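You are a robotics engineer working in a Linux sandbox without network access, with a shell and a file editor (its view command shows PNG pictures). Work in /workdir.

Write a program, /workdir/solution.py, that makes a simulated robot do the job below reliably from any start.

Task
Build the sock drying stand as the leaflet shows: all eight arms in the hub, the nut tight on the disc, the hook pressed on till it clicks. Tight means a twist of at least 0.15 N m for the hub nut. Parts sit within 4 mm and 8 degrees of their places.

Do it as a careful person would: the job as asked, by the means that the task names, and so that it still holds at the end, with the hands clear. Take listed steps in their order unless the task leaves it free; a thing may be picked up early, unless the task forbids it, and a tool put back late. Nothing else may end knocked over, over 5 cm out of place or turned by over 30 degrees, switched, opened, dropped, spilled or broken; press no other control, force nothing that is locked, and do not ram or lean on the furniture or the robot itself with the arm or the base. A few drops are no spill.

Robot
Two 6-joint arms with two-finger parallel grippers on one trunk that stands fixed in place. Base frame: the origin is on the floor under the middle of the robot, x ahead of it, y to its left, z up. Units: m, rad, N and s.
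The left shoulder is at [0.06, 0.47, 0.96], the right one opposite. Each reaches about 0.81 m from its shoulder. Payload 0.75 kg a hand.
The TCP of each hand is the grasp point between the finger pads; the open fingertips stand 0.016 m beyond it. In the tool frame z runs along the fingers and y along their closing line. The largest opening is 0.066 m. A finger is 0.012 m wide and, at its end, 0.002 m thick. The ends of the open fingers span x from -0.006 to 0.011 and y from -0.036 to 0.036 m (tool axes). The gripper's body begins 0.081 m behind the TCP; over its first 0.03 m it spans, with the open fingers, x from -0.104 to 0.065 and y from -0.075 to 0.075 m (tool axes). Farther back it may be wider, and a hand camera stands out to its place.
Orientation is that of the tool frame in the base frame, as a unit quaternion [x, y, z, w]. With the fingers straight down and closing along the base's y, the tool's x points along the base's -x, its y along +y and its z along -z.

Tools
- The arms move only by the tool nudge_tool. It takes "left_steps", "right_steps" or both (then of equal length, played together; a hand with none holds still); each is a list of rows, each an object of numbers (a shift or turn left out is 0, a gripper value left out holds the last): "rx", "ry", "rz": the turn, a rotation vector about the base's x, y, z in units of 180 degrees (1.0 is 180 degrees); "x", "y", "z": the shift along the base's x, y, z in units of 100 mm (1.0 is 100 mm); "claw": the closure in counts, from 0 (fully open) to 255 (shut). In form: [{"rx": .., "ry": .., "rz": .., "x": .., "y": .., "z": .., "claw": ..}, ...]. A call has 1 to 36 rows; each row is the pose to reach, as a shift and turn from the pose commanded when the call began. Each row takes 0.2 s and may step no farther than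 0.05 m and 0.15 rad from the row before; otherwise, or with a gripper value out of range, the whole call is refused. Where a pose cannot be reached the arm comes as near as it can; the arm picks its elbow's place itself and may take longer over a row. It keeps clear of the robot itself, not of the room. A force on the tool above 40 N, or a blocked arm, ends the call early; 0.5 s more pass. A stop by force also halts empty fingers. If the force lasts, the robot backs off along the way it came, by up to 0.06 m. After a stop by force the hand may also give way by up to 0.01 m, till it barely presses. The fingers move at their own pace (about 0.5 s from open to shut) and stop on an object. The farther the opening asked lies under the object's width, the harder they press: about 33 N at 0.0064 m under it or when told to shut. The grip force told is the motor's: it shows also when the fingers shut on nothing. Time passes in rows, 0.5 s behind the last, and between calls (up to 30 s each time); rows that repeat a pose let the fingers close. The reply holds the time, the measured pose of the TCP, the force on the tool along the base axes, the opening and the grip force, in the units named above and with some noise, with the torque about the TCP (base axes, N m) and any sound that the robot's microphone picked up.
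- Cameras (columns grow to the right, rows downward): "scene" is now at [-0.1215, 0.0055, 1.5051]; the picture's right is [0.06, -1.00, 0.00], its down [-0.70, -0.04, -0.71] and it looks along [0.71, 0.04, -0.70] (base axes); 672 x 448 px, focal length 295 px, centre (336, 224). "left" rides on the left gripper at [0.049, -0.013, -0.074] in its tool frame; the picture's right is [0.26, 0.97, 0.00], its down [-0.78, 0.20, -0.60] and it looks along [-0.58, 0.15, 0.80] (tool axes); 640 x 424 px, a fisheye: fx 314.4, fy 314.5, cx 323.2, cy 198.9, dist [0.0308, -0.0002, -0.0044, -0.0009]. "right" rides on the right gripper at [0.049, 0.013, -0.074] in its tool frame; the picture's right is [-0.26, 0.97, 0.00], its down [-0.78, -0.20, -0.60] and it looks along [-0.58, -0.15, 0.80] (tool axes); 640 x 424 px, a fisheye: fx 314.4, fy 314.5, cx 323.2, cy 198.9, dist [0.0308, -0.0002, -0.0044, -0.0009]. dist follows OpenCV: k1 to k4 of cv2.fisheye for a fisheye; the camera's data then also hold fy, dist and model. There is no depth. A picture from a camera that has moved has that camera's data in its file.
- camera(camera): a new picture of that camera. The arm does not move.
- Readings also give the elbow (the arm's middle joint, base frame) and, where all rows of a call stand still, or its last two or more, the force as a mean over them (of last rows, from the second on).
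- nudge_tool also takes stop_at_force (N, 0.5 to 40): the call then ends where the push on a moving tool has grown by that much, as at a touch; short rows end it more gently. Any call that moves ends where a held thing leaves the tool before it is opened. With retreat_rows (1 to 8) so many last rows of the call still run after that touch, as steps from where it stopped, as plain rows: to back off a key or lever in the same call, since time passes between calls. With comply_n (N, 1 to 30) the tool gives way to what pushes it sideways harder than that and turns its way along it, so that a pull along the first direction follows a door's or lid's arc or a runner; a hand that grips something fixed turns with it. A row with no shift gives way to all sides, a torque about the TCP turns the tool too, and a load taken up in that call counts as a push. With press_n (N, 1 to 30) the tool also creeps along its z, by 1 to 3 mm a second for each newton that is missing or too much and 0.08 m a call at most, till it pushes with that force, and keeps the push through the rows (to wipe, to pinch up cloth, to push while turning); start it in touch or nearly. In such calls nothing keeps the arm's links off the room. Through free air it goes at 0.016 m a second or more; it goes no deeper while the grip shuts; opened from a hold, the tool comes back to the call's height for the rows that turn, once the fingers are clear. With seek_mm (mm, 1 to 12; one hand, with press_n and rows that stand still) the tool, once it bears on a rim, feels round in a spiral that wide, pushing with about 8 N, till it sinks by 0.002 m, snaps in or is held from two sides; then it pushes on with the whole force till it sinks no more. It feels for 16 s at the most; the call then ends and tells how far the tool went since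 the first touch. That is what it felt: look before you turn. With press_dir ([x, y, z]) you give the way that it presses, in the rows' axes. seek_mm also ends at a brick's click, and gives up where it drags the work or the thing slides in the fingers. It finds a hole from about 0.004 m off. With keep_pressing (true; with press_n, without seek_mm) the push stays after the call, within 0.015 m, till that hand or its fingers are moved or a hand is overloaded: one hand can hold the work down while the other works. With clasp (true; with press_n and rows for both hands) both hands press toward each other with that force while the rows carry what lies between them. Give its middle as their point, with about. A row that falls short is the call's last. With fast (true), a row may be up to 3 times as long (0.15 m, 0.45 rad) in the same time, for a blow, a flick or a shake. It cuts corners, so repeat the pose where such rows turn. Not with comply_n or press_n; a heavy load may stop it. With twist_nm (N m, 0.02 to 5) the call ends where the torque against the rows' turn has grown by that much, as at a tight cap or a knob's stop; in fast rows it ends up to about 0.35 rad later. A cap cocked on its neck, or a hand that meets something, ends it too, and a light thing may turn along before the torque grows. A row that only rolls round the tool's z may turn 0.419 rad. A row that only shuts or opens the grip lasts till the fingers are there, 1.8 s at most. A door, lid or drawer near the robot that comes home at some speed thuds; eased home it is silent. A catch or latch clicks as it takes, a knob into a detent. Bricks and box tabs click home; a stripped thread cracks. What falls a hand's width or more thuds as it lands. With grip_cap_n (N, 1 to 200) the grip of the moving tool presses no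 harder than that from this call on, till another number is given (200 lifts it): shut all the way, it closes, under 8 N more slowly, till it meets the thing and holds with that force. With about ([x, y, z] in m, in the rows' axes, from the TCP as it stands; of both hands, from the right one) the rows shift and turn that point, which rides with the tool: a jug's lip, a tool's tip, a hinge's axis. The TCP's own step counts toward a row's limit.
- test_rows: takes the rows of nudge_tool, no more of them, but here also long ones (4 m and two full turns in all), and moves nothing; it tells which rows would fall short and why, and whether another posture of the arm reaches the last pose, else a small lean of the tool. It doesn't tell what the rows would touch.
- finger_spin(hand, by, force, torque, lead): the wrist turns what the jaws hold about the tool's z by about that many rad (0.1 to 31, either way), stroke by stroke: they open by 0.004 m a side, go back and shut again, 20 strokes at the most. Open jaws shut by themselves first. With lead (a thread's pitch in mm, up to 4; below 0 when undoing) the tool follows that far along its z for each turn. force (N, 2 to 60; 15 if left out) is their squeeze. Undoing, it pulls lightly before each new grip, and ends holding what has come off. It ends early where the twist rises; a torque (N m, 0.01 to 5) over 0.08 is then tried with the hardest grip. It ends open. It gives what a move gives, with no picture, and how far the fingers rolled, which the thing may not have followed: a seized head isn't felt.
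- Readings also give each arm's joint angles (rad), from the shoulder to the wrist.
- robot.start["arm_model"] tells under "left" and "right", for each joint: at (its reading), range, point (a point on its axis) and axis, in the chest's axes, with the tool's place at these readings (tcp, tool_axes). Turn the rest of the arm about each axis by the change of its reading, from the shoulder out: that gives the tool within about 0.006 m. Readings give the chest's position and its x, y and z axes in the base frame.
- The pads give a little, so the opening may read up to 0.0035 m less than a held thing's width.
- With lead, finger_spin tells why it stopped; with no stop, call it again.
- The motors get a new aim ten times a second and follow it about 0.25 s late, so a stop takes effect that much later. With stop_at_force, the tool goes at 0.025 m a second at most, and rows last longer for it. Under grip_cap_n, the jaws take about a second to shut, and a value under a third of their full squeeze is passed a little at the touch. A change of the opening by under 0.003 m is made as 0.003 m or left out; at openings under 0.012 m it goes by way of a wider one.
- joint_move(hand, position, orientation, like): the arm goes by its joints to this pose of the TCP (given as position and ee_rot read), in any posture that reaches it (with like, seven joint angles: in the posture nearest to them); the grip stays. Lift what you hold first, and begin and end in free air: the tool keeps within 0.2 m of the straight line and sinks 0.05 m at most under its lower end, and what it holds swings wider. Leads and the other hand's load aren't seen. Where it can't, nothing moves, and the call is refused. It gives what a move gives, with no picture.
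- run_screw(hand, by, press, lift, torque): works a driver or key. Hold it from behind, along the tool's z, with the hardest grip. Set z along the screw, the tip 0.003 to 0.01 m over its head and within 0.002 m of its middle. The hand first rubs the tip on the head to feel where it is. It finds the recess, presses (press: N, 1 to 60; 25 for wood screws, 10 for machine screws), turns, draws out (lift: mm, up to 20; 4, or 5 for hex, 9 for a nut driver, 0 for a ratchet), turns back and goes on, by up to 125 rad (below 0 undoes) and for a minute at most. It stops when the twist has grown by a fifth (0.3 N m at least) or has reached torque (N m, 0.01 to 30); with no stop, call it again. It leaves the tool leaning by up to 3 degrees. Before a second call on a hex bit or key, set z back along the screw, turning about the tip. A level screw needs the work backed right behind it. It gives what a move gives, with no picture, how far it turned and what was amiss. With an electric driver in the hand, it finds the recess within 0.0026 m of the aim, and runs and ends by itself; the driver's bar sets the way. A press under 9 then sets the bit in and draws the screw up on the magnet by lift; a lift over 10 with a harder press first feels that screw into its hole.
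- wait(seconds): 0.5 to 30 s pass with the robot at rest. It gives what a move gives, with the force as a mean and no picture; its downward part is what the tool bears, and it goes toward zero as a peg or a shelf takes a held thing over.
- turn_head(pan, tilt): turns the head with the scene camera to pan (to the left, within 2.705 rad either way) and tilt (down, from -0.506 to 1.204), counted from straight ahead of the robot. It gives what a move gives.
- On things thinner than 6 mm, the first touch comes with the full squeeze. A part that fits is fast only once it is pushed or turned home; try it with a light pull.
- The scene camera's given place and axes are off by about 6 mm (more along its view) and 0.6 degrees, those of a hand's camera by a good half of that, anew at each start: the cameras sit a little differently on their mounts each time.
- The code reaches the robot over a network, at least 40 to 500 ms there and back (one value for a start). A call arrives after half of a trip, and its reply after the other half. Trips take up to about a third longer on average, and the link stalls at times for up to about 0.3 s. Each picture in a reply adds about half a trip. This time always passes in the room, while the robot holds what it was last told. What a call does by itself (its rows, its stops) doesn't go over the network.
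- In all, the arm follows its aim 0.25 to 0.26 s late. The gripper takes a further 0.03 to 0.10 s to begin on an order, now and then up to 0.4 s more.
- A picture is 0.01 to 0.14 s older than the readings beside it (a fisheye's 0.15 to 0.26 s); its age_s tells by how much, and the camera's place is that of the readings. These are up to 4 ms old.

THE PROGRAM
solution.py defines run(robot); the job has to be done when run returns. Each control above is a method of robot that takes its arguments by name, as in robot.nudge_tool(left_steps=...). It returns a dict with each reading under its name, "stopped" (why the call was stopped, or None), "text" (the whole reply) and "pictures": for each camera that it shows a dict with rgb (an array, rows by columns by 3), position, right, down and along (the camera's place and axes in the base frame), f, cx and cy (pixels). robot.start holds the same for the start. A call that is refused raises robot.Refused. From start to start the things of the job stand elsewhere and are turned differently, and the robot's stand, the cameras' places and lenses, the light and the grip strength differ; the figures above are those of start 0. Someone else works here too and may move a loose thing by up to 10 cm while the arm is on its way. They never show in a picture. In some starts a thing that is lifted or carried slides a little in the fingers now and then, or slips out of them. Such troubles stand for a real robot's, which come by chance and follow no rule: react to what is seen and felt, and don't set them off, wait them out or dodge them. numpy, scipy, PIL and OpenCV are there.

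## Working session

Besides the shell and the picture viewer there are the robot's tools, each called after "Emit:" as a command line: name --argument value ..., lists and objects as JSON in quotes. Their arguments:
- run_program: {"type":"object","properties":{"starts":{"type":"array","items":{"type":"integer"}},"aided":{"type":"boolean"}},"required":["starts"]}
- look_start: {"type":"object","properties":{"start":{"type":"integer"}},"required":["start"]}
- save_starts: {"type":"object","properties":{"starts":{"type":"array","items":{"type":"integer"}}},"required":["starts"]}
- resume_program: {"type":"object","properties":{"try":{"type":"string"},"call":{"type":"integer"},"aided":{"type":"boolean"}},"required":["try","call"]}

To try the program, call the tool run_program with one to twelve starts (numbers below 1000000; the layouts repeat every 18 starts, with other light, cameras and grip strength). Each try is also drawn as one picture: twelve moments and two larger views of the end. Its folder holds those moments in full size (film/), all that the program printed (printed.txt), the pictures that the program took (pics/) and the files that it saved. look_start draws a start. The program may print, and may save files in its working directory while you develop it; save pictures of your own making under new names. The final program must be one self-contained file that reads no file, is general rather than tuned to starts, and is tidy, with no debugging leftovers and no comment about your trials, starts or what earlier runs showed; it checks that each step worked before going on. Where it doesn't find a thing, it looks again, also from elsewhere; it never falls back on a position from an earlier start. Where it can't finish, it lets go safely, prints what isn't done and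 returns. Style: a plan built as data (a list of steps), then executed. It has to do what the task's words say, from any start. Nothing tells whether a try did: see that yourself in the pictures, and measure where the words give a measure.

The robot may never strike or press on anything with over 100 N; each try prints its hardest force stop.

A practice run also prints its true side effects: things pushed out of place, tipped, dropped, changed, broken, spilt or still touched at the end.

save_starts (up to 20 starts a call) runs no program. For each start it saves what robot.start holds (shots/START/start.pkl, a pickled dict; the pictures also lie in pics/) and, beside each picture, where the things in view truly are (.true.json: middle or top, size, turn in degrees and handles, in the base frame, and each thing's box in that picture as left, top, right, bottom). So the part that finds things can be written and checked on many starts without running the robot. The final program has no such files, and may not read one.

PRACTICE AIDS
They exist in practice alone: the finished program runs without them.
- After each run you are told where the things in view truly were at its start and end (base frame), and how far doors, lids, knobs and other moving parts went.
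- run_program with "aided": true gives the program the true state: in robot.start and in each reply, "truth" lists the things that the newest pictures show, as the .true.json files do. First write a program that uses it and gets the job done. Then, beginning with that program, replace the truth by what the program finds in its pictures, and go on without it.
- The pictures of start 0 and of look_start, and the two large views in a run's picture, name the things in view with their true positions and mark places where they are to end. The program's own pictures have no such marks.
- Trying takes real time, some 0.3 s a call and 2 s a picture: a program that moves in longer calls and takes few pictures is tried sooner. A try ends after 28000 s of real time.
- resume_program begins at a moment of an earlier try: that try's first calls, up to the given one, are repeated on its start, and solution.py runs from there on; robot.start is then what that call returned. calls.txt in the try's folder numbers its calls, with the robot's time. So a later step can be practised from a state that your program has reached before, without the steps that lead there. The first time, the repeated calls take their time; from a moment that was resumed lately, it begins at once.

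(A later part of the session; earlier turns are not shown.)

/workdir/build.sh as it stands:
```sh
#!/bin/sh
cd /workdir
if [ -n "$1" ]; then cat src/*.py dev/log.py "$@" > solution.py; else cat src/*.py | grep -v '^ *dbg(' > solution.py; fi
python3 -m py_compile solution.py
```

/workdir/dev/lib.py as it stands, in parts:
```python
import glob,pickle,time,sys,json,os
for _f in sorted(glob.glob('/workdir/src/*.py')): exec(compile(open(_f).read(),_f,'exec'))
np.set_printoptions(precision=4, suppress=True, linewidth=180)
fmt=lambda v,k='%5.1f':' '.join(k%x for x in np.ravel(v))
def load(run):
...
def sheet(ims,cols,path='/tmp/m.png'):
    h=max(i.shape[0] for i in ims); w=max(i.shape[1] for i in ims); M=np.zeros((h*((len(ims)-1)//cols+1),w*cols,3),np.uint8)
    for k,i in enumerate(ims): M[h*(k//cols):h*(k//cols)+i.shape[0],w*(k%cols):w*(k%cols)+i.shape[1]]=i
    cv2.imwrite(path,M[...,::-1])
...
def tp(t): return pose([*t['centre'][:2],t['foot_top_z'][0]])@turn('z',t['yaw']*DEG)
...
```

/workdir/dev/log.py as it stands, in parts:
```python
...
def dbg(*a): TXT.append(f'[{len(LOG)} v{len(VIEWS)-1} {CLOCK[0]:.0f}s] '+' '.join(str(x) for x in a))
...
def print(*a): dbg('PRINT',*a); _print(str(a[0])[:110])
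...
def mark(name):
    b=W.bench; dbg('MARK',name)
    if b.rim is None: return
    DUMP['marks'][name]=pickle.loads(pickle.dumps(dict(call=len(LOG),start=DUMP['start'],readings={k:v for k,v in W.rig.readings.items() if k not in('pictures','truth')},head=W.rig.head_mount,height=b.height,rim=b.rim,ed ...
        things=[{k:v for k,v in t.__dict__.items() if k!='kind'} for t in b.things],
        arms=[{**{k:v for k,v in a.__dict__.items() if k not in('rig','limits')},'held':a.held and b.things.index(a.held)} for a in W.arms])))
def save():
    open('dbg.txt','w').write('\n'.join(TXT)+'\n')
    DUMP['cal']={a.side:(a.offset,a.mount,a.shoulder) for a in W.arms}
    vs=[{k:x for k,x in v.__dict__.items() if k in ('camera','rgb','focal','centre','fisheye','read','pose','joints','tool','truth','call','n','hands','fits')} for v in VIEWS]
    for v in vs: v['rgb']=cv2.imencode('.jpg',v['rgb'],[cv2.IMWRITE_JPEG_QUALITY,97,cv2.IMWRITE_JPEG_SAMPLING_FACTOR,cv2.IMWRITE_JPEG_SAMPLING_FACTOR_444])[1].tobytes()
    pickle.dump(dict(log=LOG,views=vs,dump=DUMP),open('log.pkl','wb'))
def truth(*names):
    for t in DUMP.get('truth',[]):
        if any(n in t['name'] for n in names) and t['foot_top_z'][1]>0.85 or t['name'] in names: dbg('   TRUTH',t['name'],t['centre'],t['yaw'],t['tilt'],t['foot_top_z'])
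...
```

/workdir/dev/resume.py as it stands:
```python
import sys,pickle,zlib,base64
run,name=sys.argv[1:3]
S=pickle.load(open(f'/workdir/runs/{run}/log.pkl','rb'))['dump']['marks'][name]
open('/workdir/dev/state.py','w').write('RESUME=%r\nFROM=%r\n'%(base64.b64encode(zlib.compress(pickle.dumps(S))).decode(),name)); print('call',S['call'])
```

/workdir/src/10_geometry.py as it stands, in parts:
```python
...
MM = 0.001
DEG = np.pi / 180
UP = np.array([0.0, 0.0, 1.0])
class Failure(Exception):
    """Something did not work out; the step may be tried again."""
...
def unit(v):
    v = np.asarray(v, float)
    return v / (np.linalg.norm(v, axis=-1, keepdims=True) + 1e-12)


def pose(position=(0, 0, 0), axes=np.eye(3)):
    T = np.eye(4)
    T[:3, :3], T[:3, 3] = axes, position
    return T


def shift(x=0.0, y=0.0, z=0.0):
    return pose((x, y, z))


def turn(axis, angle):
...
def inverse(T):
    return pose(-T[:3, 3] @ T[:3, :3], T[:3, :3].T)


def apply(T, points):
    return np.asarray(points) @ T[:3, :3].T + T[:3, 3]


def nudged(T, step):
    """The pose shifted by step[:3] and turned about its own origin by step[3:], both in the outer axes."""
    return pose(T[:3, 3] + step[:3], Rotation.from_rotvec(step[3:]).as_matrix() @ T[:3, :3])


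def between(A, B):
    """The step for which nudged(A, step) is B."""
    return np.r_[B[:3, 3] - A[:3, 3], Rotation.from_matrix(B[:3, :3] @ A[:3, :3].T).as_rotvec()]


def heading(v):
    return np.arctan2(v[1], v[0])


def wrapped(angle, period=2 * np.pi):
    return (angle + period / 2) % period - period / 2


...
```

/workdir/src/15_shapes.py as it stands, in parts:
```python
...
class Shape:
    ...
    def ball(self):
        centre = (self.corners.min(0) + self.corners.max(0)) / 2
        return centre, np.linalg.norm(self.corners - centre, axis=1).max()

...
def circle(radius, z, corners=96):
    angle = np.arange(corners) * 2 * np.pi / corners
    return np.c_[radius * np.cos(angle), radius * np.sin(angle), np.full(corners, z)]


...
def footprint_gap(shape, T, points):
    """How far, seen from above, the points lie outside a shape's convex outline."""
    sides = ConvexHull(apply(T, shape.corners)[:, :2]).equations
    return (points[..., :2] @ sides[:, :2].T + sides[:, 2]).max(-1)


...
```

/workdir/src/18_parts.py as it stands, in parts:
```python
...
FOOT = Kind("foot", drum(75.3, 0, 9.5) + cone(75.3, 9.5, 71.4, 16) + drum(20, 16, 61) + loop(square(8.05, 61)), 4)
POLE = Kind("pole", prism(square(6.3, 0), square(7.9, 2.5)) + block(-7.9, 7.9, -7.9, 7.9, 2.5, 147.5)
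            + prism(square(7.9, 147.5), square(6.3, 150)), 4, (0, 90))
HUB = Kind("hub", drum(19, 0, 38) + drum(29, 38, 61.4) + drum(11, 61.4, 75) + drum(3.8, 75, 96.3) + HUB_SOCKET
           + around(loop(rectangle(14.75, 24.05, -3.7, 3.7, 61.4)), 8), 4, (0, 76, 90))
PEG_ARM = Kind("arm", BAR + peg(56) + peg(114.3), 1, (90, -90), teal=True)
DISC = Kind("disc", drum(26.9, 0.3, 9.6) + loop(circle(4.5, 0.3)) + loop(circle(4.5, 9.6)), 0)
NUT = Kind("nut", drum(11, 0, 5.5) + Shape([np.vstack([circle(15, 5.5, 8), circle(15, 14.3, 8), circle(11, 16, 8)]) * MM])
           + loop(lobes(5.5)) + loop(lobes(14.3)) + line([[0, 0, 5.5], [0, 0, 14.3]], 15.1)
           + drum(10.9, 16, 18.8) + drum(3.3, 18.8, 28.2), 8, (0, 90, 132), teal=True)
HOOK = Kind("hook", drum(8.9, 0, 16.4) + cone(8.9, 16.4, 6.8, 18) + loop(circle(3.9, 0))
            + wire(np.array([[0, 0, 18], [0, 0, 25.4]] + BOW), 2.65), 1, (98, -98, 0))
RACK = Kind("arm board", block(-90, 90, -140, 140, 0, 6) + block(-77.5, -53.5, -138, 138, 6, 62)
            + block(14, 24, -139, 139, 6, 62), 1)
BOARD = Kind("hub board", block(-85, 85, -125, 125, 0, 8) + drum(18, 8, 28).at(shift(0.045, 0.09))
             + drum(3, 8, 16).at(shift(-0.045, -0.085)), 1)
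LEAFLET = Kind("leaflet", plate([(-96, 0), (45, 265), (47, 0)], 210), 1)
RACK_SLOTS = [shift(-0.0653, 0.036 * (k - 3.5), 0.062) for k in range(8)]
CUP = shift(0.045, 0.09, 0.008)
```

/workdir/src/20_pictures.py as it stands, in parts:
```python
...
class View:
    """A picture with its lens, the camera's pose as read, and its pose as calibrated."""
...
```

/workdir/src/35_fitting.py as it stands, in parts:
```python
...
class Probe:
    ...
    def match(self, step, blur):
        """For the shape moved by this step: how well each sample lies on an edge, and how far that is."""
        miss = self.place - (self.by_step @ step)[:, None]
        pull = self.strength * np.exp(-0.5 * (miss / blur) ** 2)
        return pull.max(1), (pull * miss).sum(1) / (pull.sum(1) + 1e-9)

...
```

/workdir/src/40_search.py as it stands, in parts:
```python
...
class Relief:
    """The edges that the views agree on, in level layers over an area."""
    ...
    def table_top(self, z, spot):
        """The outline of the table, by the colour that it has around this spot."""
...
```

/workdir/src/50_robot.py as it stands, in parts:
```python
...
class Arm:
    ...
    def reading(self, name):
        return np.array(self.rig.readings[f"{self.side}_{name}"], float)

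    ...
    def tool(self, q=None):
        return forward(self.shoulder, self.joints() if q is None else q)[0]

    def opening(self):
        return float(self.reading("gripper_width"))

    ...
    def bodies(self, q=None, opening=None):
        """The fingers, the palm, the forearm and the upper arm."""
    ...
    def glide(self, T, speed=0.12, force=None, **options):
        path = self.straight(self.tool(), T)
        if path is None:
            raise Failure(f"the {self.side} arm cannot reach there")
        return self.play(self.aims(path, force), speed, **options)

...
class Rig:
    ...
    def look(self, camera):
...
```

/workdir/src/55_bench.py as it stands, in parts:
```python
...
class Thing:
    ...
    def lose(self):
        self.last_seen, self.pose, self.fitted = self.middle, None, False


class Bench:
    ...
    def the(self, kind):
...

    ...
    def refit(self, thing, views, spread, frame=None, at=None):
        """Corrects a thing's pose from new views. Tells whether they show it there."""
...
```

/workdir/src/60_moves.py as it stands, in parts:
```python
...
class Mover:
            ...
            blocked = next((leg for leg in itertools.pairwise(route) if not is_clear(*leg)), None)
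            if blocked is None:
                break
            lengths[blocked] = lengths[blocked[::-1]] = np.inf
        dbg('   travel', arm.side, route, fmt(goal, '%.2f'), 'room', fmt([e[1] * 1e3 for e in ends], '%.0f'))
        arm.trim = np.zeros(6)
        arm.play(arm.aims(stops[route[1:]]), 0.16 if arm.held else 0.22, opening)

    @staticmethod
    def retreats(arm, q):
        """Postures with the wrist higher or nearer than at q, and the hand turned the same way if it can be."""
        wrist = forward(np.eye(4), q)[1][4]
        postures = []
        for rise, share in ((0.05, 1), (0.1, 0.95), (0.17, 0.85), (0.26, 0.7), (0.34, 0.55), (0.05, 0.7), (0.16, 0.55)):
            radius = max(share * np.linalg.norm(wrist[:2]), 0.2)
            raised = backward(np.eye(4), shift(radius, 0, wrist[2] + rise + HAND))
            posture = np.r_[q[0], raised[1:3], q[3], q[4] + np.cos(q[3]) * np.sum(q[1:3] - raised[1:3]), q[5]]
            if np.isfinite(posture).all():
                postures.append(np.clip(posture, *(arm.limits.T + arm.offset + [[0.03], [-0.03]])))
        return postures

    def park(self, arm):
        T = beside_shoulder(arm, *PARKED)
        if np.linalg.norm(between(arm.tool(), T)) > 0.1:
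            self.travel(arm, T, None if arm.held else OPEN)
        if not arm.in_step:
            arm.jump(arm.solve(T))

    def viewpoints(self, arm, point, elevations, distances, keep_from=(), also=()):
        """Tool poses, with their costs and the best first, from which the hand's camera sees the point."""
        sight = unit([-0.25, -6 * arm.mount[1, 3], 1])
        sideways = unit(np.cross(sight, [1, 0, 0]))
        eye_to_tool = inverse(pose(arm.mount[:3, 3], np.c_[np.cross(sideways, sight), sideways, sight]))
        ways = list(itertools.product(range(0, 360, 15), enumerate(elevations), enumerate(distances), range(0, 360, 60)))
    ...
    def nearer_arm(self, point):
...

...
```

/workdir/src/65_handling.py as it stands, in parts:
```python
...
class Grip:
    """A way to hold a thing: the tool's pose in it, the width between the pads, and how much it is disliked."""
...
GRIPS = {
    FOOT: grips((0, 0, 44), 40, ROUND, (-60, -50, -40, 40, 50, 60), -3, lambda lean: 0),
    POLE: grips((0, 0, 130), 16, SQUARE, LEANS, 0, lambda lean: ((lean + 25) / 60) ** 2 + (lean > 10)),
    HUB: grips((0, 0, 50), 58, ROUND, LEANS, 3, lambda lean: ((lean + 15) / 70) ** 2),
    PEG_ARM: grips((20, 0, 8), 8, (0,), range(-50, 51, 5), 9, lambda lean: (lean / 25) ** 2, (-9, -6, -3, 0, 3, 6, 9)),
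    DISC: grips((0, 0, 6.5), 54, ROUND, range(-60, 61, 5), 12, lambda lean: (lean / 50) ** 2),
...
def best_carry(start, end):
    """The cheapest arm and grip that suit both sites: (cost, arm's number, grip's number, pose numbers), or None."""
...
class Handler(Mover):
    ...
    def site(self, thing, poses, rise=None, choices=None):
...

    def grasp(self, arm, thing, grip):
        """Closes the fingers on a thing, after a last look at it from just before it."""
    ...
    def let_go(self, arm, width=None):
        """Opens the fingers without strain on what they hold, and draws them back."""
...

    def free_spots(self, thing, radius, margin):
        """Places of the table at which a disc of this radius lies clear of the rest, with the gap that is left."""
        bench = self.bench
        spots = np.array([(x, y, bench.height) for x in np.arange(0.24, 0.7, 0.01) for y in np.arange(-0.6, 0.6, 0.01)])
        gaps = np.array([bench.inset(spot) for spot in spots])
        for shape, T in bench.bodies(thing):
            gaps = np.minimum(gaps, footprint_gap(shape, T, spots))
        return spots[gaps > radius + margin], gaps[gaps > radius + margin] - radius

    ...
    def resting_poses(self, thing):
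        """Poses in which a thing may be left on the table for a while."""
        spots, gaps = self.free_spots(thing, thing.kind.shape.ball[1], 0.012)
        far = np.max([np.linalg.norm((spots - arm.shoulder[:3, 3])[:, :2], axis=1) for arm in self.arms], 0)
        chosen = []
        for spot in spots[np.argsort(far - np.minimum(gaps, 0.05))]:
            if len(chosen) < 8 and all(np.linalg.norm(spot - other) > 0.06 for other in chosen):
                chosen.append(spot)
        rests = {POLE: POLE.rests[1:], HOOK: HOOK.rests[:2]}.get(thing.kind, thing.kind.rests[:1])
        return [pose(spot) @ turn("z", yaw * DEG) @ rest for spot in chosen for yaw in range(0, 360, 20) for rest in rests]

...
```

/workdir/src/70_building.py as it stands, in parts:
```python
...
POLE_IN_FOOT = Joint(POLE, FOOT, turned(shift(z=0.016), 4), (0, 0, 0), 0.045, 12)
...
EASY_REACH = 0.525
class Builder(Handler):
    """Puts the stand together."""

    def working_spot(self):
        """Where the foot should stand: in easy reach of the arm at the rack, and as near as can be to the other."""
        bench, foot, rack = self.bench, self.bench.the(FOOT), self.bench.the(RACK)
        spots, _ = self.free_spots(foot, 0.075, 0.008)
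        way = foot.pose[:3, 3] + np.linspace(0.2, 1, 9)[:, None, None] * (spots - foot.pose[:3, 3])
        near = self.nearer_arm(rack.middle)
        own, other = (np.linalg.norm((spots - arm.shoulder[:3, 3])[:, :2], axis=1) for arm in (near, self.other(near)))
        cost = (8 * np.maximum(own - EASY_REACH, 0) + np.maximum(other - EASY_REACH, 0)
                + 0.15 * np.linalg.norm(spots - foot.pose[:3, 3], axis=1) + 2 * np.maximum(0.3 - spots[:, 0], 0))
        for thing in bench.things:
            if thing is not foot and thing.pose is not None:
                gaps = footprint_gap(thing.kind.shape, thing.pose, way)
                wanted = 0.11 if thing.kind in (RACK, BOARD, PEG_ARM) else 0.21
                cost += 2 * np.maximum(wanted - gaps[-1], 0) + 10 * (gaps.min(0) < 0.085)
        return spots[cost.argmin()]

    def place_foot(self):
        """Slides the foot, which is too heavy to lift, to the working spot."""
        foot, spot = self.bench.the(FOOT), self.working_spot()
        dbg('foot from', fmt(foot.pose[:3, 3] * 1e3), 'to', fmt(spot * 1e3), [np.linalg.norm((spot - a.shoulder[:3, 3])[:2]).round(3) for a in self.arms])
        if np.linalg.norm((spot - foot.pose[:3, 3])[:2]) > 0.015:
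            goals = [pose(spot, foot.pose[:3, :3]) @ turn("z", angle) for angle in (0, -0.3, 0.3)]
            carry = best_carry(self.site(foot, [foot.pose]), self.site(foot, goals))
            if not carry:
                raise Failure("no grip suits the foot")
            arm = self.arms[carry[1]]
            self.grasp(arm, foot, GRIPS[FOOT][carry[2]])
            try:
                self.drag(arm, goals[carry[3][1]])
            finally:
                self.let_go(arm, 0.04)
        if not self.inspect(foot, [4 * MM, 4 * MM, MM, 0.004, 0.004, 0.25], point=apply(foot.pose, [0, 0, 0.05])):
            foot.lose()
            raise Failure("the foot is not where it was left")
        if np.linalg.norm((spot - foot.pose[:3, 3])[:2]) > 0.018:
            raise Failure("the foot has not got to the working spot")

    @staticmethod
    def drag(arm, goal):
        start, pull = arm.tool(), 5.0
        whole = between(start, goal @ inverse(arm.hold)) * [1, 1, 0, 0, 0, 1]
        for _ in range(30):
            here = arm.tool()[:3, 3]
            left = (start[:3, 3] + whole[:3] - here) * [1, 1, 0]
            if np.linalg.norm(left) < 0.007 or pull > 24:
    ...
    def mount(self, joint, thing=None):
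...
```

View /workdir/runs/009_start6/film.png

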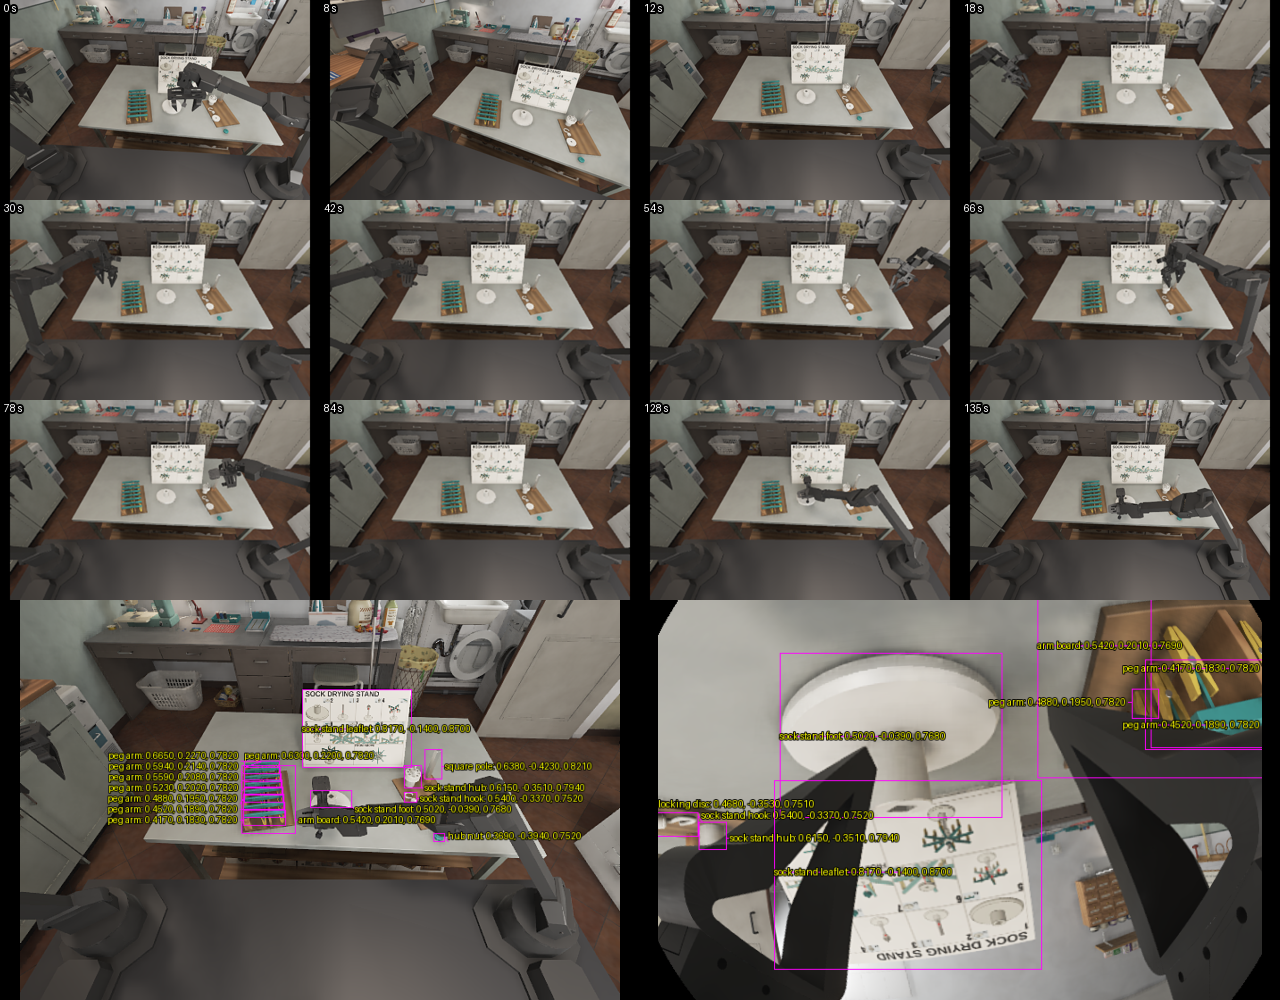

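```bash
cd /workdir && cat > /tmp/t.py <<'EOF'
exec(open('/workdir/dev/lib.py').read())
L,V,D=load('009_start6')
for k in range(72,83):
    c=L[k]; r=c['r']; rows=c['kw'].get('right_steps')
    print(k,c['name'],len(rows),{a:round(b,3) for a,b in rows[-1].items()}, rows[0].get('claw'))
    print('    ',r['clock'],r['right_position'],r['right_gripper_width'],r['right_grip_force'],r['right_ft_force'],r['right_joint angles'])
print(L[80]['r']['text'])
EOF
python3 /tmp/t.py; ls runs/009_start6 runs/009_start6/film
```

```text
72 nudge_tool 2 {'x': 0.132, 'y': 0.034, 'z': -0.172, 'rx': -0.003, 'ry': -0.001, 'rz': -0.001} None
     123.0 [0.5704, -0.0517, 0.7777] 0.0619 0.0 [-9.5, -7.6, 3.0] [0.771, 0.984, 0.0, 1.077, -0.578, 0.541, 1.0]
73 nudge_tool 1 {'x': 0.024, 'y': 0.009, 'z': 0.003, 'rx': -0.0, 'ry': -0.001, 'rz': -0.002} None
     123.8 [0.573, -0.0494, 0.7785] 0.0619 0.0 [-9.2, -7.3, 3.7] [0.771, 0.997, 0.0, 1.052, -0.564, 0.552, 0.981]
74 nudge_tool 1 {'x': 0.002, 'y': -0.015, 'z': -0.002, 'rx': 0.001, 'ry': 0.001, 'rz': -0.005} None
     124.7 [0.5742, -0.0511, 0.7785] 0.0619 0.1 [-7.0, -7.7, 3.8] [0.77, 0.998, 0.0, 1.044, -0.565, 0.565, 0.99]
75 nudge_tool 1 {'x': 0.0, 'y': 0.0, 'z': 0.0, 'rx': 0.0, 'ry': 0.0, 'rz': 0.0, 'claw': 255} 255
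     126.2 [0.5744, -0.0508, 0.7788] 0.0395 33.2 [-7.6, -7.4, 2.0] [0.771, 1.0, 0.0, 1.04, -0.571, 0.571, 1.0]
76 nudge_tool 5 {'x': -0.554, 'y': 0.31, 'z': -0.005, 'rx': 0.002, 'ry': 0.007, 'rz': -0.001} None
     127.8 [0.5549, -0.0529, 0.7767] 0.0395 33.0 [17.1, 5.6, 1.0] [0.805, 0.963, 0.0, 1.122, -0.661, 0.585, 1.159]
77 nudge_tool 2 {'x': -0.247, 'y': 0.029, 'z': -0.015, 'rx': 0.0, 'ry': 0.002, 'rz': -0.008} None
     128.8 [0.5358, -0.0534, 0.7746] 0.0398 33.3 [16.4, 2.8, 0.5] [0.838, 0.932, 0.0, 1.196, -0.735, 0.592, 1.288]
78 nudge_tool 2 {'x': -0.248, 'y': 0.044, 'z': -0.013, 'rx': 0.0, 'ry': 0.002, 'rz': -0.008} None
     129.8 [0.5149, -0.0529, 0.7723] 0.0398 33.3 [16.6, 2.7, 0.5] [0.873, 0.904, 0.0, 1.257, -0.775, 0.611, 1.395]
79 nudge_tool 2 {'x': -0.253, 'y': 0.042, 'z': -0.007, 'rx': 0.0, 'ry': 0.002, 'rz': -0.009} None
     130.9 [0.4936, -0.0498, 0.7712] 0.0395 31.5 [15.8, 3.7, -0.9] [0.915, 0.885, 0.0, 1.302, -0.81, 0.644, 1.492]
80 nudge_tool 2 {'x': -0.253, 'y': 0.057, 'z': -0.004, 'rx': 0.0, 'ry': 0.002, 'rz': -0.01} None
     132.6 [0.4228, -0.0059, 0.7691] 0.0 23.1 [0.6, 0.5, 0.9] [1.063, 0.866, 0.0, 1.344, -0.819, 0.679, 1.595]
81 nudge_tool 1 {'x': 0.03, 'y': 0.071, 'z': 0.141, 'rx': 0.006, 'ry': -0.008, 'rz': 0.001, 'claw': 15} 15
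     133.9 [0.4251, -0.0043, 0.7728] 0.0619 0.0 [-0.1, -2.9, -2.5] [1.063, 0.866, 0.0, 1.333, -0.822, 0.686, 1.597]
82 nudge_tool 3 {'x': -0.287, 'y': -0.037, 'z': 0.408, 'rx': 0.002, 'ry': -0.001, 'rz': -0.002} None
     135.2 [0.4003, -0.0028, 0.8161] 0.0619 0.0 [5.4, 8.9, -5.3] [1.112, 0.745, 0.0, 1.414, -0.82, 0.737, 1.616]
clock: 132.6
left_position: [0.2685, 0.5892, 1.1019]
left_ee_rot: [-0.26, 0.965, 0.001, 0.0]
left_ft_force: [-0.6, -1.4, 0.0]
left_wrist_torque: [0.0, -0.02, 0.05]
left_gripper_width: 0.066
left_grip_force: 0.0
left_joint angles: [-0.518, -0.384, 0.0, 1.817, -0.002, 1.707, 0.007]
left_elbow: [0.0099, 0.4419, 1.2601]
right_position: [0.4228, -0.0059, 0.7691]
right_ee_rot: [-0.026, 0.95, 0.045, 0.306]
right_ft_force: [0.6, 0.5, 0.9]
right_wrist_torque: [-0.08, 0.08, -0.03]
right_gripper_width: 0.0
right_grip_force: 23.1
right_joint angles: [1.063, 0.866, 0.0, 1.344, -0.819, 0.679, 1.595]
right_elbow: [0.19, -0.2369, 1.109]
right joints allow a turn about the tool's z of: [1.396, -4.538]
chest position: [-0.0, 0.0001, 0.96]
chest axes: [[1.0, 0.0, 0.0], [0.0, 1.0, 0.0], [0.0, 0.0, 1.0]]
head pan, tilt: [-0.002, 0.85]
stopped in row 2 (right hand): the held thing left the tool; the commanded pose is now the measured one
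runs/009_start6:
calls.txt
dbg.txt
film
film.png
log.pkl
pics
printed.txt
solution.py

runs/009_start6/film:
00_0s.png
01_8s.png
02_12s.png
03_18s.png
04_30s.png
05_42s.png
06_54s.png
07_66s.png
08_78s.png
09_84s.png
10_128s.png
11_135s.png
```

```bash
cd /workdir
ls shots/6 shots/6/pics; python3 - <<'EOF'
import json
for t in json.load(open('/workdir/shots/6/pics/000_scene.true.json')) if 0 else []: print(t)
import glob
f=glob.glob('/workdir/shots/6/**/*scene*.true.json',recursive=True); d=json.load(open(f[0])); print(str(d)[:1500])
EOF
```

```text
shots/6:
pics
start.pkl

shots/6/pics:
000_left.json
000_left.png
000_left.true.json
000_right.json
000_right.png
000_right.true.json
000_scene.json
000_scene.png
000_scene.true.json
{'time_s': 0.0, 'things': [{'name': 'sock stand foot', 'centre': [0.571, -0.045, 0.768], 'size': [0.147, 0.147, 0.061], 'yaw': -135.0, 'tilt': 0, 'foot_top_z': [0.738, 0.799], 'box': [340, 223, 384, 256]}, {'name': 'square pole', 'centre': [0.638, -0.423, 0.821], 'size': [0.016, 0.016, 0.15], 'yaw': -77.0, 'tilt': 0, 'foot_top_z': [0.746, 0.896], 'box': [468, 206, 482, 226]}, {'name': 'sock stand hub', 'centre': [0.615, -0.351, 0.794], 'size': [0.058, 0.058, 0.097], 'yaw': -104.0, 'tilt': 0, 'foot_top_z': [0.746, 0.843], 'box': [444, 211, 464, 236]}, {'name': 'peg arm', 'centre': [0.417, 0.183, 0.782], 'size': [0.132, 0.008, 0.064], 'yaw': -80.0, 'tilt': 0, 'foot_top_z': [0.75, 0.814], 'box': [263, 255, 309, 272]}, {'name': 'peg arm', 'centre': [0.452, 0.189, 0.782], 'size': [0.132, 0.008, 0.064], 'yaw': -80.0, 'tilt': 0, 'foot_top_z': [0.75, 0.814], 'box': [263, 246, 308, 262]}, {'name': 'peg arm', 'centre': [0.488, 0.195, 0.782], 'size': [0.132, 0.008, 0.064], 'yaw': -80.0, 'tilt': 0, 'foot_top_z': [0.75, 0.814], 'box': [264, 237, 307, 254]},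 {'name': 'peg arm', 'centre': [0.523, 0.202, 0.782], 'size': [0.132, 0.008, 0.064], 'yaw': -80.0, 'tilt': 0, 'foot_top_z': [0.75, 0.814], 'box': [264, 229, 307, 245]}, {'name': 'peg arm', 'centre': [0.559, 0.208, 0.782], 'size': [0.132, 0.008, 0.064], 'yaw': -80.0, 'tilt': 0, 'foot_top_z': [0.75, 0.814], 'box': [265, 221, 306, 237]}, {'name': 'peg arm', 'centre': [0.594, 0.214, 0.782], 'size': [0.132, 0.008, 0.064], 'yaw': -80.0, 'tilt
```

```bash
cd /workdir && cat > dev/layouts.py <<'EOF'
exec(open('/workdir/dev/lib.py').read())
NAMES={'sock stand foot':FOOT,'square pole':POLE,'sock stand hub':HUB,'peg arm':PEG_ARM,'locking disc':DISC,'hub nut':NUT,'sock stand hook':HOOK,'arm board':RACK,'hub board':BOARD,'sock stand leaflet':LEAFLET}
def true_things(n):
    out=[]
    for f in sorted(glob.glob(f'/workdir/shots/{n}/pics/*.true.json'))[::-1]:
        for t in json.load(open(f))['things']:
            if not any(t['name']==o['name'] and t['centre']==o['centre'] for o in out): out.append(t)
    return out
def layout(n,cls=None):
    class R: start=pickle.load(open(f'/workdir/shots/{n}/start.pkl','rb')); Refused=KeyError
    w=(cls or Builder)(R); b=w.bench; T=true_things(n)
    for t in T:
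        k=NAMES.get(t['name'])
        if not k: continue
        th=next(x for x in b.things if x.kind is k and x.pose is None); R_=turn('z',t['yaw']*DEG)
        if k in (RACK,BOARD,LEAFLET): th.pose=tp(t)
        else: th.pose=pose(t['centre'])@R_@turn('x',t['tilt']*DEG if t['tilt']>30 else 0)@pose(-k.shape.ball[0])
    b.height=b.the(FOOT).pose[2,3]
    if b.the(BOARD).pose is None and b.the(POLE).pose is not None: b.the(BOARD).pose=b.the(POLE).pose@inverse(CUP)
    if b.the(RACK).pose is None: b.the(RACK).pose=[x for x in b.things if x.kind is PEG_ARM][0].pose@inverse(RACK_SLOTS[0])
    f=f'/tmp/rim{n}.npy'
    if not os.path.exists(f):
        v=View('scene',R.start['pictures']['scene'])
        for a in w.arms: v.screens+=[(s,U,0.004) for s,U in a.bodies()]
        try: np.save(f,Relief([v]).table_top(b.height,b.the(FOOT).middle))
        except Exception as e: print(n,e); np.save(f,np.array([[.3,-.7],[.3,.6],[.9,.6],[.9,-.7]]))
    rim=np.load(f); b.rim=ConvexHull(rim).equations; b.rimpts=rim
    return w
def topdown(w,extra=(),s=330):
    im=np.full((int(0.95*s),int(1.3*s),3),255,np.uint8); P=lambda p:np.c_[(0.65-np.array(p)[...,1].ravel())*s,(0.95-np.array(p)[...,0].ravel())*s].astype(np.int32)
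    cv2.polylines(im,[P(w.bench.rimpts)],True,(0,0,0))
    for sh,T in w.bench.bodies(): cv2.polylines(im,[cv2.convexHull(P(apply(T,sh.corners)))],True,(0,0,255))
    for sh,T in extra: cv2.polylines(im,[cv2.convexHull(P(apply(T,sh.corners)))],True,(255,0,0))
    for a in w.arms: cv2.circle(im,tuple(P(a.shoulder[:3,3])[0].tolist()),int(0.55*s),(0,180,0))
    return im
EOF
cat > /tmp/t.py <<'EOF'
exec(open('/workdir/dev/layouts.py').read())
ims=[]
for n in range(18):
    w=layout(n); s=w.working_spot(); im=topdown(w,[(FOOT.shape,pose(s))],260); cv2.putText(im,str(n),(5,20),0,0.6,(0,0,0)); ims.append(im)
    print(n,fmt(w.bench.the(FOOT).pose[:2,3],'%.2f'),fmt(s[:2],'%.2f'),[np.linalg.norm((s-a.shoulder[:3,3])[:2]).round(3).item() for a in w.arms],[t.kind.name for t in w.bench.things if t.pose is None])
sheet(ims,5)
EOF
python3 /tmp/t.py
```

```text
0 0.56 0.01 0.44 0.07 [0.552, 0.66] ['leaflet']
1 0.58 0.13 0.43 0.10 [0.523, 0.68] ['leaflet']
2 0.44 -0.10 0.33 -0.01 [0.551, 0.533] ['leaflet']
3 0.41 0.04 0.33 0.02 [0.525, 0.559] ['leaflet']
4 0.48 0.06 0.36 0.04 [0.524, 0.592] ['leaflet']
5 0.41 0.17 0.30 0.11 [0.433, 0.628] ['leaflet']
6 0.57 -0.04 0.41 -0.01 [0.594, 0.578] ['leaflet']
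7 0.36 0.14 0.31 0.05 [0.489, 0.577] ['leaflet']
8 0.48 -0.00 0.38 0.06 [0.52, 0.619] ['leaflet']
9 0.47 0.03 0.36 0.04 [0.524, 0.592] ['leaflet']
10 0.48 0.06 0.35 0.04 [0.519, 0.587] ['leaflet']
11 0.49 0.06 0.33 0.02 [0.525, 0.559] ['leaflet']
12 0.37 0.00 0.30 0.01 [0.519, 0.537] ['leaflet']
13 0.45 -0.08 0.36 0.02 [0.541, 0.575] ['leaflet']
14 0.49 0.00 0.38 0.06 [0.52, 0.619] ['leaflet']
15 0.44 -0.11 0.32 0.01 [0.528, 0.546] ['leaflet']
16 0.54 0.06 0.38 0.06 [0.52, 0.619] ['leaflet']
17 0.45 0.08 0.31 0.03 [0.506, 0.559] ['leaflet']
```

View /tmp/m.png

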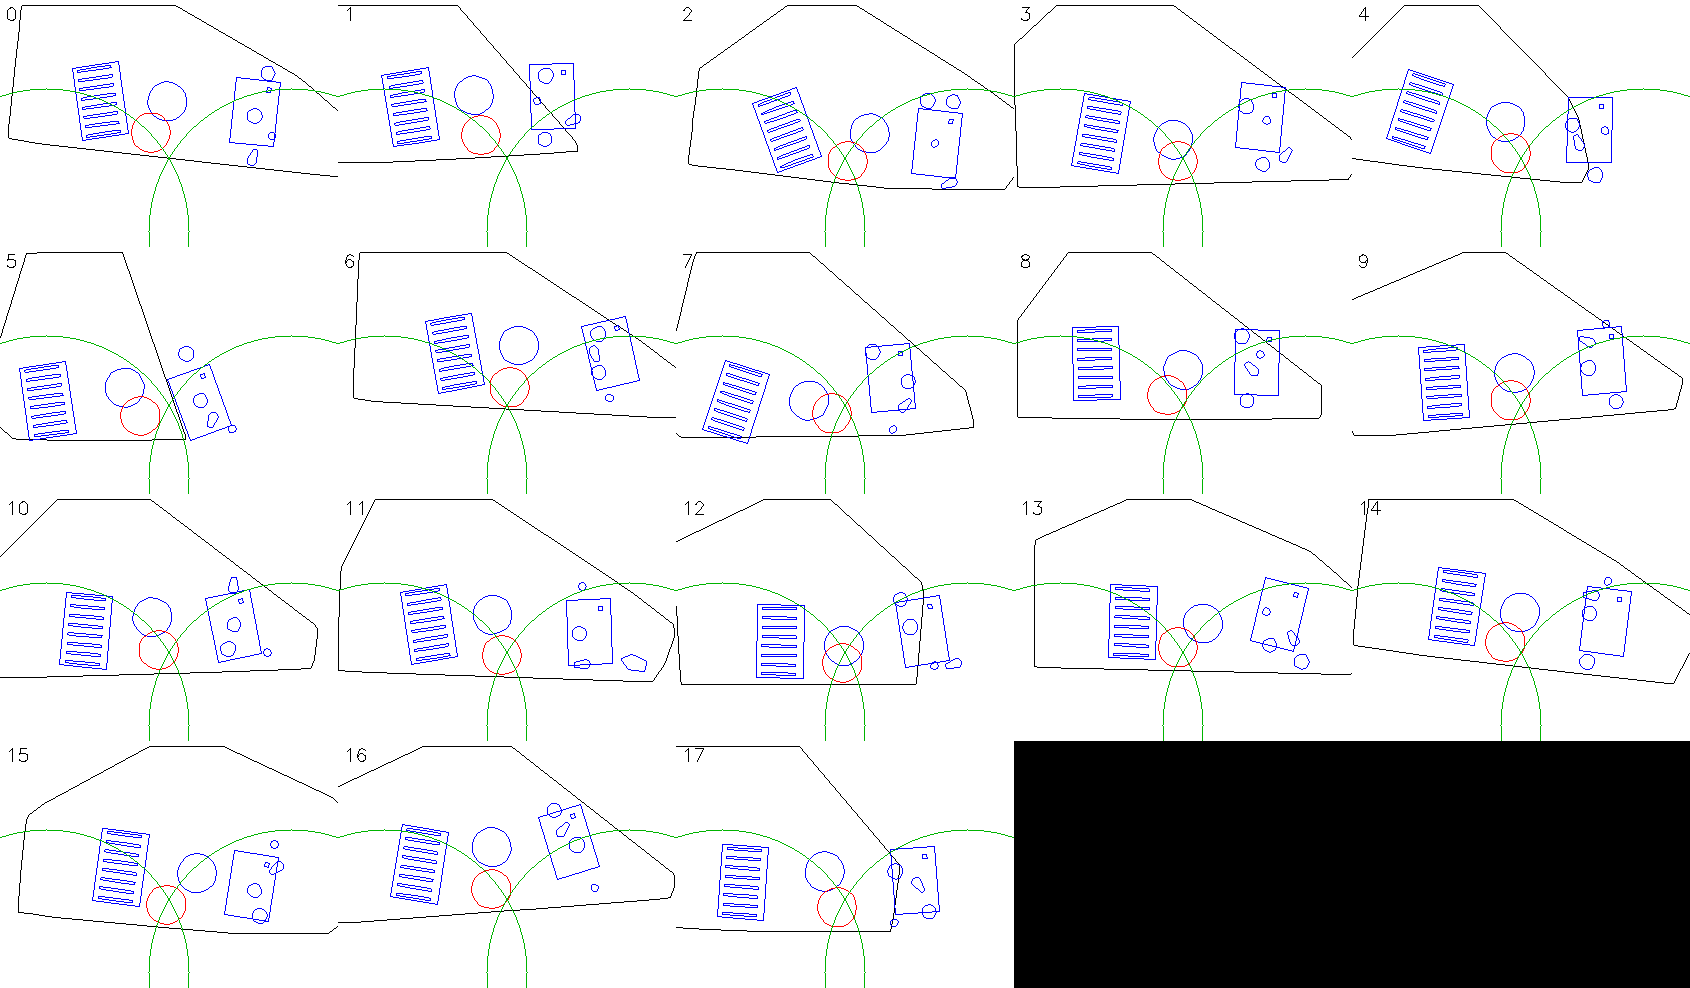

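```bash
cd /workdir && cat > dev/sub.py <<'EOF'
import re,glob
def find(part): return [f for f in sorted(glob.glob('/workdir/src/*.py')) if part in f][0]
def sub(part,old,new):
    f=find(part); s=open(f).read(); assert s.count(old)==1,(s.count(old),old[:80]); open(f,'w').write(s.replace(old,new))
def put(part,name,new):
    """replace def/class `name` (with its decorators) by new text"""
    f=find(part); L=open(f).read().split('\n'); ks=[i for i,l in enumerate(L) if re.match(r'\s*(def|class) %s\b'%name,l)]; assert len(ks)==1,(name,ks)
    a=k=ks[0]; ind=len(L[k])-len(L[k].lstrip())
    while L[a-1].strip().startswith('@'): a-=1
    b=k+1
    while b<len(L) and (not L[b].strip() or len(L[b])-len(L[b].lstrip())>ind): b+=1
    while not L[b-1].strip(): b-=1
    if not new: b+=1 if ind else 2
    L[a:b]=new.strip('\n').split('\n') if new else []; open(f,'w').write('\n'.join(L))
EOF
cat > /tmp/p.py <<'EOF'
exec(open('/workdir/dev/sub.py').read())
put('65','free_spots','''
    def free_spots(self, thing, radius, overhang=0.0):
        """Places of the table at which a disc of this radius lies clear of the rest, with the gap that is left."""
        bench = self.bench
        spots = np.array([(x, y, bench.height) for x in np.arange(0.24, 0.7, 0.005) for y in np.arange(-0.6, 0.6, 0.005)])
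        gaps = bench.inset(spots) + overhang
        for shape, T in bench.bodies(thing):
            gaps = np.minimum(gaps, footprint_gap(shape, T, spots))
        return spots[gaps > radius], gaps[gaps > radius] - radius
''')
sub('65','self.free_spots(thing, thing.kind.shape.ball[1], 0.012)','self.free_spots(thing, thing.kind.shape.ball[1] + 0.012)')
put('55','inset','''
    def inset(self, points):
        """How far inside the table's rim the points are."""
        return -np.max(points[..., :2] @ self.rim[:, :2].T + self.rim[:, 2], -1)
''')
put('70','working_spot','''
    def working_spot(self):
        """Where to slide the foot next: into easy reach of the arm at the rack, and as near as can be to the other."""
        bench, foot, rack = self.bench, self.bench.the(FOOT), self.bench.the(RACK)
        here = foot.pose[:3, 3]
        spots = np.vstack([here, self.free_spots(foot, 0.083, overhang=0.035)[0]])
        way = here + np.linspace(0, 1, 12)[:, None, None] * (spots - here)
        near = self.nearer_arm(rack.middle)
        own, other = (np.linalg.norm((spots - arm.shoulder[:3, 3])[:, :2], axis=1) for arm in (near, self.other(near)))
        cost = (8 * np.maximum(own - EASY_REACH, 0) + np.maximum(other - EASY_REACH, 0)
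                + 4 * np.maximum(0.08 - bench.inset(spots), 0) + 2 * np.maximum(0.3 - spots[:, 0], 0)
                + 0.15 * np.linalg.norm(spots - here, axis=1))
        for thing in bench.things:
            if thing is not foot and thing.pose is not None:
                gaps = footprint_gap(thing.kind.shape, thing.pose, way)
                wanted = 0.11 if thing.kind in (RACK, BOARD, PEG_ARM) else 0.21
                cost += 2 * np.maximum(wanted - gaps[-1], 0) + 10 * (gaps.min(0) < min(0.083, gaps[0, 0] - MM))
        return spots[cost.argmin()] if cost.min() < cost[0] - 0.09 else None
''')
put('70','place_foot','''
    def place_foot(self):
        """Slides the foot, which is too heavy to lift, to where the arms can work on it."""
        foot = self.bench.the(FOOT)
        for _ in range(5):
            spot = self.working_spot()
            dbg('foot from', fmt(foot.pose[:3, 3] * 1e3), 'to', spot, [np.linalg.norm((foot.middle - a.shoulder[:3, 3])[:2]).round(3) for a in self.arms])
            if spot is None:
                return
            way = spot - foot.pose[:3, 3]
            outward = spot - self.nearer_arm(self.bench.the(RACK).middle).shoulder[:3, 3]
            twist = wrapped(heading(outward) + np.pi / 8 - heading(foot.pose[:3, 0]), np.pi / 4)
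            choices = [Grip(grip.pose, grip.width, 2 - 2 * (unit(way) @ (foot.pose @ grip.pose)[:3, 1]) ** 2)
                       for grip in GRIPS[FOOT]]
            sites = [self.site(foot, [T], 0, choices) for T in (foot.pose, nudged(foot.pose, np.r_[way, twist * UP]))]
            carry = best_carry(*sites)
            if not carry:
                raise Failure("no grip suits the foot")
            arm, grip = self.arms[carry[1]], choices[carry[2]]
            self.grasp(arm, foot, grip)
            way = spot - foot.pose[:3, 3]
            self.drag(arm, way * min(1, 0.2 / (1 + 2.5 * grip.cost) / np.linalg.norm(way)), twist)
            self.let_go(arm)
            if not self.bench.refit(foot, [self.rig.look(arm.side)], [5 * MM, 5 * MM, 2 * MM, 0.006, 0.006, 0.2],
                                    at=shift(*foot.pose[:2, 3], self.bench.height) @ turn("z", heading(foot.pose[:3, 0]))):
                foot.lose()
                raise Failure("the foot is not where it was left")
''')
put('70','drag','''
    @staticmethod
    def drag(arm, way, twist):
        """Draws the held thing along the table, with as much pull as it takes."""
        start, whole, pull = arm.tool(), np.r_[way[:2], 0, twist * UP], 6.0
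        for _ in range(25):
            here = arm.tool()[:3, 3]
            left = (start[:3, 3] + whole[:3] - here) * [1, 1, 0]
            if np.linalg.norm(left) < 0.005 or left @ way < 0 or pull > 24:
                return
            stride = min(0.035, 0.8 * np.linalg.norm(left))
            T = nudged(start, whole * np.clip(1 - (np.linalg.norm(left) - stride) / np.linalg.norm(way), 0, 1))
            T[:2, 3] = (here + stride * unit(left))[:2]
            arm.glide(T, 0.09, pull * unit(left))
            lag = stride - (arm.tool()[:3, 3] - here) @ unit(left)
            dbg('   drag', '%.1f' % pull, fmt(left * 1e3), 'lag %.1f' % (lag * 1e3), fmt(between(T, arm.tool()) * 1e3), arm.reading('ft_force'), arm.opening())
            pull += np.clip(150 * lag, -2, 2) + 0.7 * (lag > 0.8 * stride)
''')
EOF
python3 /tmp/p.py
cat > /tmp/t.py <<'EOF'
exec(open('/workdir/dev/layouts.py').read())
for n in (0,1,2,6,13,15):
    w=layout(n); f=w.bench.the(FOOT)
    for k in range(4):
        s=w.working_spot()
        if s is None: break
        print(n,fmt(f.pose[:2,3],'%.3f'),fmt(s[:2],'%.3f'),[np.linalg.norm((s-a.shoulder[:3,3])[:2]).round(3).item() for a in w.arms],w.bench.inset(s).round(3)); f.pose[:3,3]=s
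EOF
python3 /tmp/t.py
cat > dev/e7.py <<'EOF'
def experiment(robot):
    w=Builder(robot)
    steps=[('bearings',w.get_bearings),('foot',w.place_foot),('pole',lambda:w.mount(POLE_IN_FOOT))]
    k=[n for n,_ in steps].index(FROM)+1 if RESUME else 0
    for n,f in steps[k:]: f(); truth('sock stand foot','pole'); mark(n)
EOF
python3 dev/resume.py 009_start6 bearings; ./build.sh dev/state.py dev/e7.py; sed -n 66,71p runs/009_start6/calls.txt | cut -c1-150
```

```text
0 0.560 0.007 0.400 0.065 [0.529, 0.634] 0.052
1 0.583 0.127 0.425 0.095 [0.523, 0.673] 0.079
2 0.437 -0.096 0.320 -0.010 [0.546, 0.528] 0.077
6 0.571 -0.045 0.375 -0.005 [0.57, 0.562] 0.049
13 0.452 -0.077 0.330 0.020 [0.525, 0.559] 0.06
15 0.441 -0.108 0.315 0.010 [0.526, 0.544] 0.082
call 68
66 81.0 s nudge_tool
67 81.1 s camera
68 84.0 s nudge_tool
69 119.9 s nudge_tool
70 120.0 s camera
71 121.1 s nudge_tool
```

Emit:
resume_program --try "009_start6" --call 68 --aided true

```text
start 6: the program ran to its end; ended at 108 s after 18 calls; force stops 0; side effects: none; picture: runs/010_start6/film.png
truly, at the start (base frame, m): sock stand foot middle [0.571, -0.045, 0.768], turned -135.0 degrees; square pole middle [0.638, -0.423, 0.821], turned -77.0 degrees; sock stand hub middle [0.615, -0.351, 0.794], turned -104.0 degrees; peg arm middle [0.417, 0.183, 0.782], turned -80.0 degrees; peg arm middle [0.452, 0.189, 0.782], turned -80.0 degrees; peg arm middle [0.488, 0.195, 0.782], turned -80.0 degrees; peg arm middle [0.523, 0.202, 0.782], turned -80.0 degrees; peg arm middle [0.559, 0.208, 0.782], turned -80.0 degrees; peg arm middle [0.594, 0.214, 0.782], turned -80.0 degrees; peg arm middle [0.63, 0.22, 0.782], turned -80.0 degrees; peg arm middle [0.665, 0.227, 0.782], turned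 -80.0 degrees; locking disc middle [0.468, -0.353, 0.751], turned 155.0 degrees; hub nut middle [0.369, -0.394, 0.752], turned -21.0 degrees; sock stand hook middle [0.54, -0.337, 0.752], turned 108.0 degrees
truly, at the end (base frame, m): sock stand foot middle [0.364, -0.016, 0.768], turned -123.0 degrees; square pole middle [0.638, -0.423, 0.821], turned -77.0 degrees; sock stand hub middle [0.615, -0.351, 0.794], turned -104.0 degrees; peg arm middle [0.417, 0.183, 0.782], turned -80.0 degrees; peg arm middle [0.452, 0.189, 0.782], turned -80.0 degrees; peg arm middle [0.488, 0.195, 0.782], turned -80.0 degrees; peg arm middle [0.523, 0.202, 0.782], turned -80.0 degrees; peg arm middle [0.559, 0.208, 0.782], turned -80.0 degrees; peg arm middle [0.594, 0.214, 0.782], turned -80.0 degrees; peg arm middle [0.63, 0.22, 0.782], turned -80.0 degrees; peg arm middle [0.665, 0.227, 0.782], turned -80.0 degrees; locking disc middle [0.468, -0.353, 0.751], turned 155.0 degrees; hub nut middle [0.369, -0.394, 0.752], turned -21.0 degrees; arm board middle [0.542, 0.201, 0.769], turned -80.0 degrees; hub board middle [0.54, -0.399, 0.752], turned -77.0 degrees
Traceback (most recent call last):
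  File "solution.py", line 1790, in run
    try: experiment(robot)
         ~~~~~~~~~~^^^^^^^
  File "solution.py", line 1799, in experiment
    for n,f in steps[k:]: f(); truth('sock stand foot','pole'); mark(n)
                          ~^^
  File "solution.py", line 1631, in place_foot
    raise Failure("the foot is not where it was left")
<run_path>.Failure: the foot is not where it was left
```

```bash
cd /workdir && cut -c1-200 runs/010_start6/dbg.txt | grep -v '^ ' ; cat > /tmp/t.py <<'EOF'
exec(open('/workdir/dev/lib.py').read())
L,V,D=load('010_start6')
sheet([v.rgb for v in V],2)
EOF
python3 /tmp/t.py
```

```text
[0 v-1 0s] foot from 570.8 -49.5 734.3 to [0.38   0.     0.7352] [0.729, 0.662]
[0 v-1 0s] grasp foot right lean 50 x up -0.77 cost 0.0
[0 v-1 0s]    travel right [0, 1] 0.48 0.90 1.26 1.15 0.66 -1.65 room 30 13
[2 v0 89s]    refit foot m 0.64 s 152  -1.6   2.9  -0.5  -4.0  -7.8   0.6 
[3 v0 90s]       settle  -0.8   1.7  -1.4  -5.3  -9.4   5.0 | trim 5 2 0 -1 -8 -8
[4 v0 91s]       settle  -1.6   1.4   0.6   7.9   7.1   1.8 | trim 5 2 1 9 -1 -11
[5 v0 92s]       settle   0.7  -0.6  -0.1  -1.4  -1.6  -5.8 | trim 5 0 3 8 -5 -8
[6 v0 93s]       settle   0.9   1.3  -1.1  -1.4  -2.4   0.9 | trim 5 4 -3 3 -5 -5
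[7 v0 94s]       settle  -0.4   1.0   0.5  -1.2  -2.2   4.1 | trim 5 6 -9 3 2 -8
[8 v0 96s]    shut 0.0385 33.1   1.5  -1.4  -0.5   0.7   3.5  -3.1
[9 v0 97s]    drag 6.0 -189.2  46.7   0.0 lag 6.6   5.0  -7.6  -4.1  -2.6   4.6  -8.3 [20.8  4.1 -0.2] 0.0377
[10 v0 99s]    drag 7.0 -160.2  45.9   0.0 lag 3.9   2.4  -5.9  -6.4  -3.5   9.6  -1.0 [18.5  0.4 -1.1] 0.0364
[11 v0 100s]    drag 7.6 -128.9  42.1   0.0 lag 2.1   0.8  -4.2  -6.3  -0.7   9.3   8.8 [21.  -2.1 -0.3] 0.0359
[12 v0 101s]    drag 7.9 -96.5  35.4   0.0 lag -0.3  -1.1  -2.2  -6.4  -5.4   7.9  11.1 [14.1 -0.4  0. ] 0.0351
[13 v0 103s]    drag 7.9 -62.5  25.6   0.0 lag -10.0  -9.9   2.2  -6.4  -7.0   6.4  29.3 [11.2 -2.2  0.2] 0.0335
[14 v0 104s]    drag 6.4 -20.2  10.2   0.0 lag 1.5   0.8  -1.8  -6.1  -3.4   5.3   8.9 [17.4  0.2 -1.1] 0.033
[15 v0 105s]    drag 6.6  -4.8   3.8   0.0 lag -18.3 -17.4   7.5  -5.8  -2.9   6.6  41.6 [ 8.6  0.1 -2.7] 0.032
[18 v1 107s]    refit foot m 0.24 s 62  -1.9 -18.5  -0.8 -10.2  -4.3  35.5 
[18 v1 107s] Traceback (most recent call last):
<run_path>.Failure: the foot is not where it was left

[18 v1 107s] MARK end
[18 v1 107s] cpu 1.076821274 wall 26.39697813987732
```

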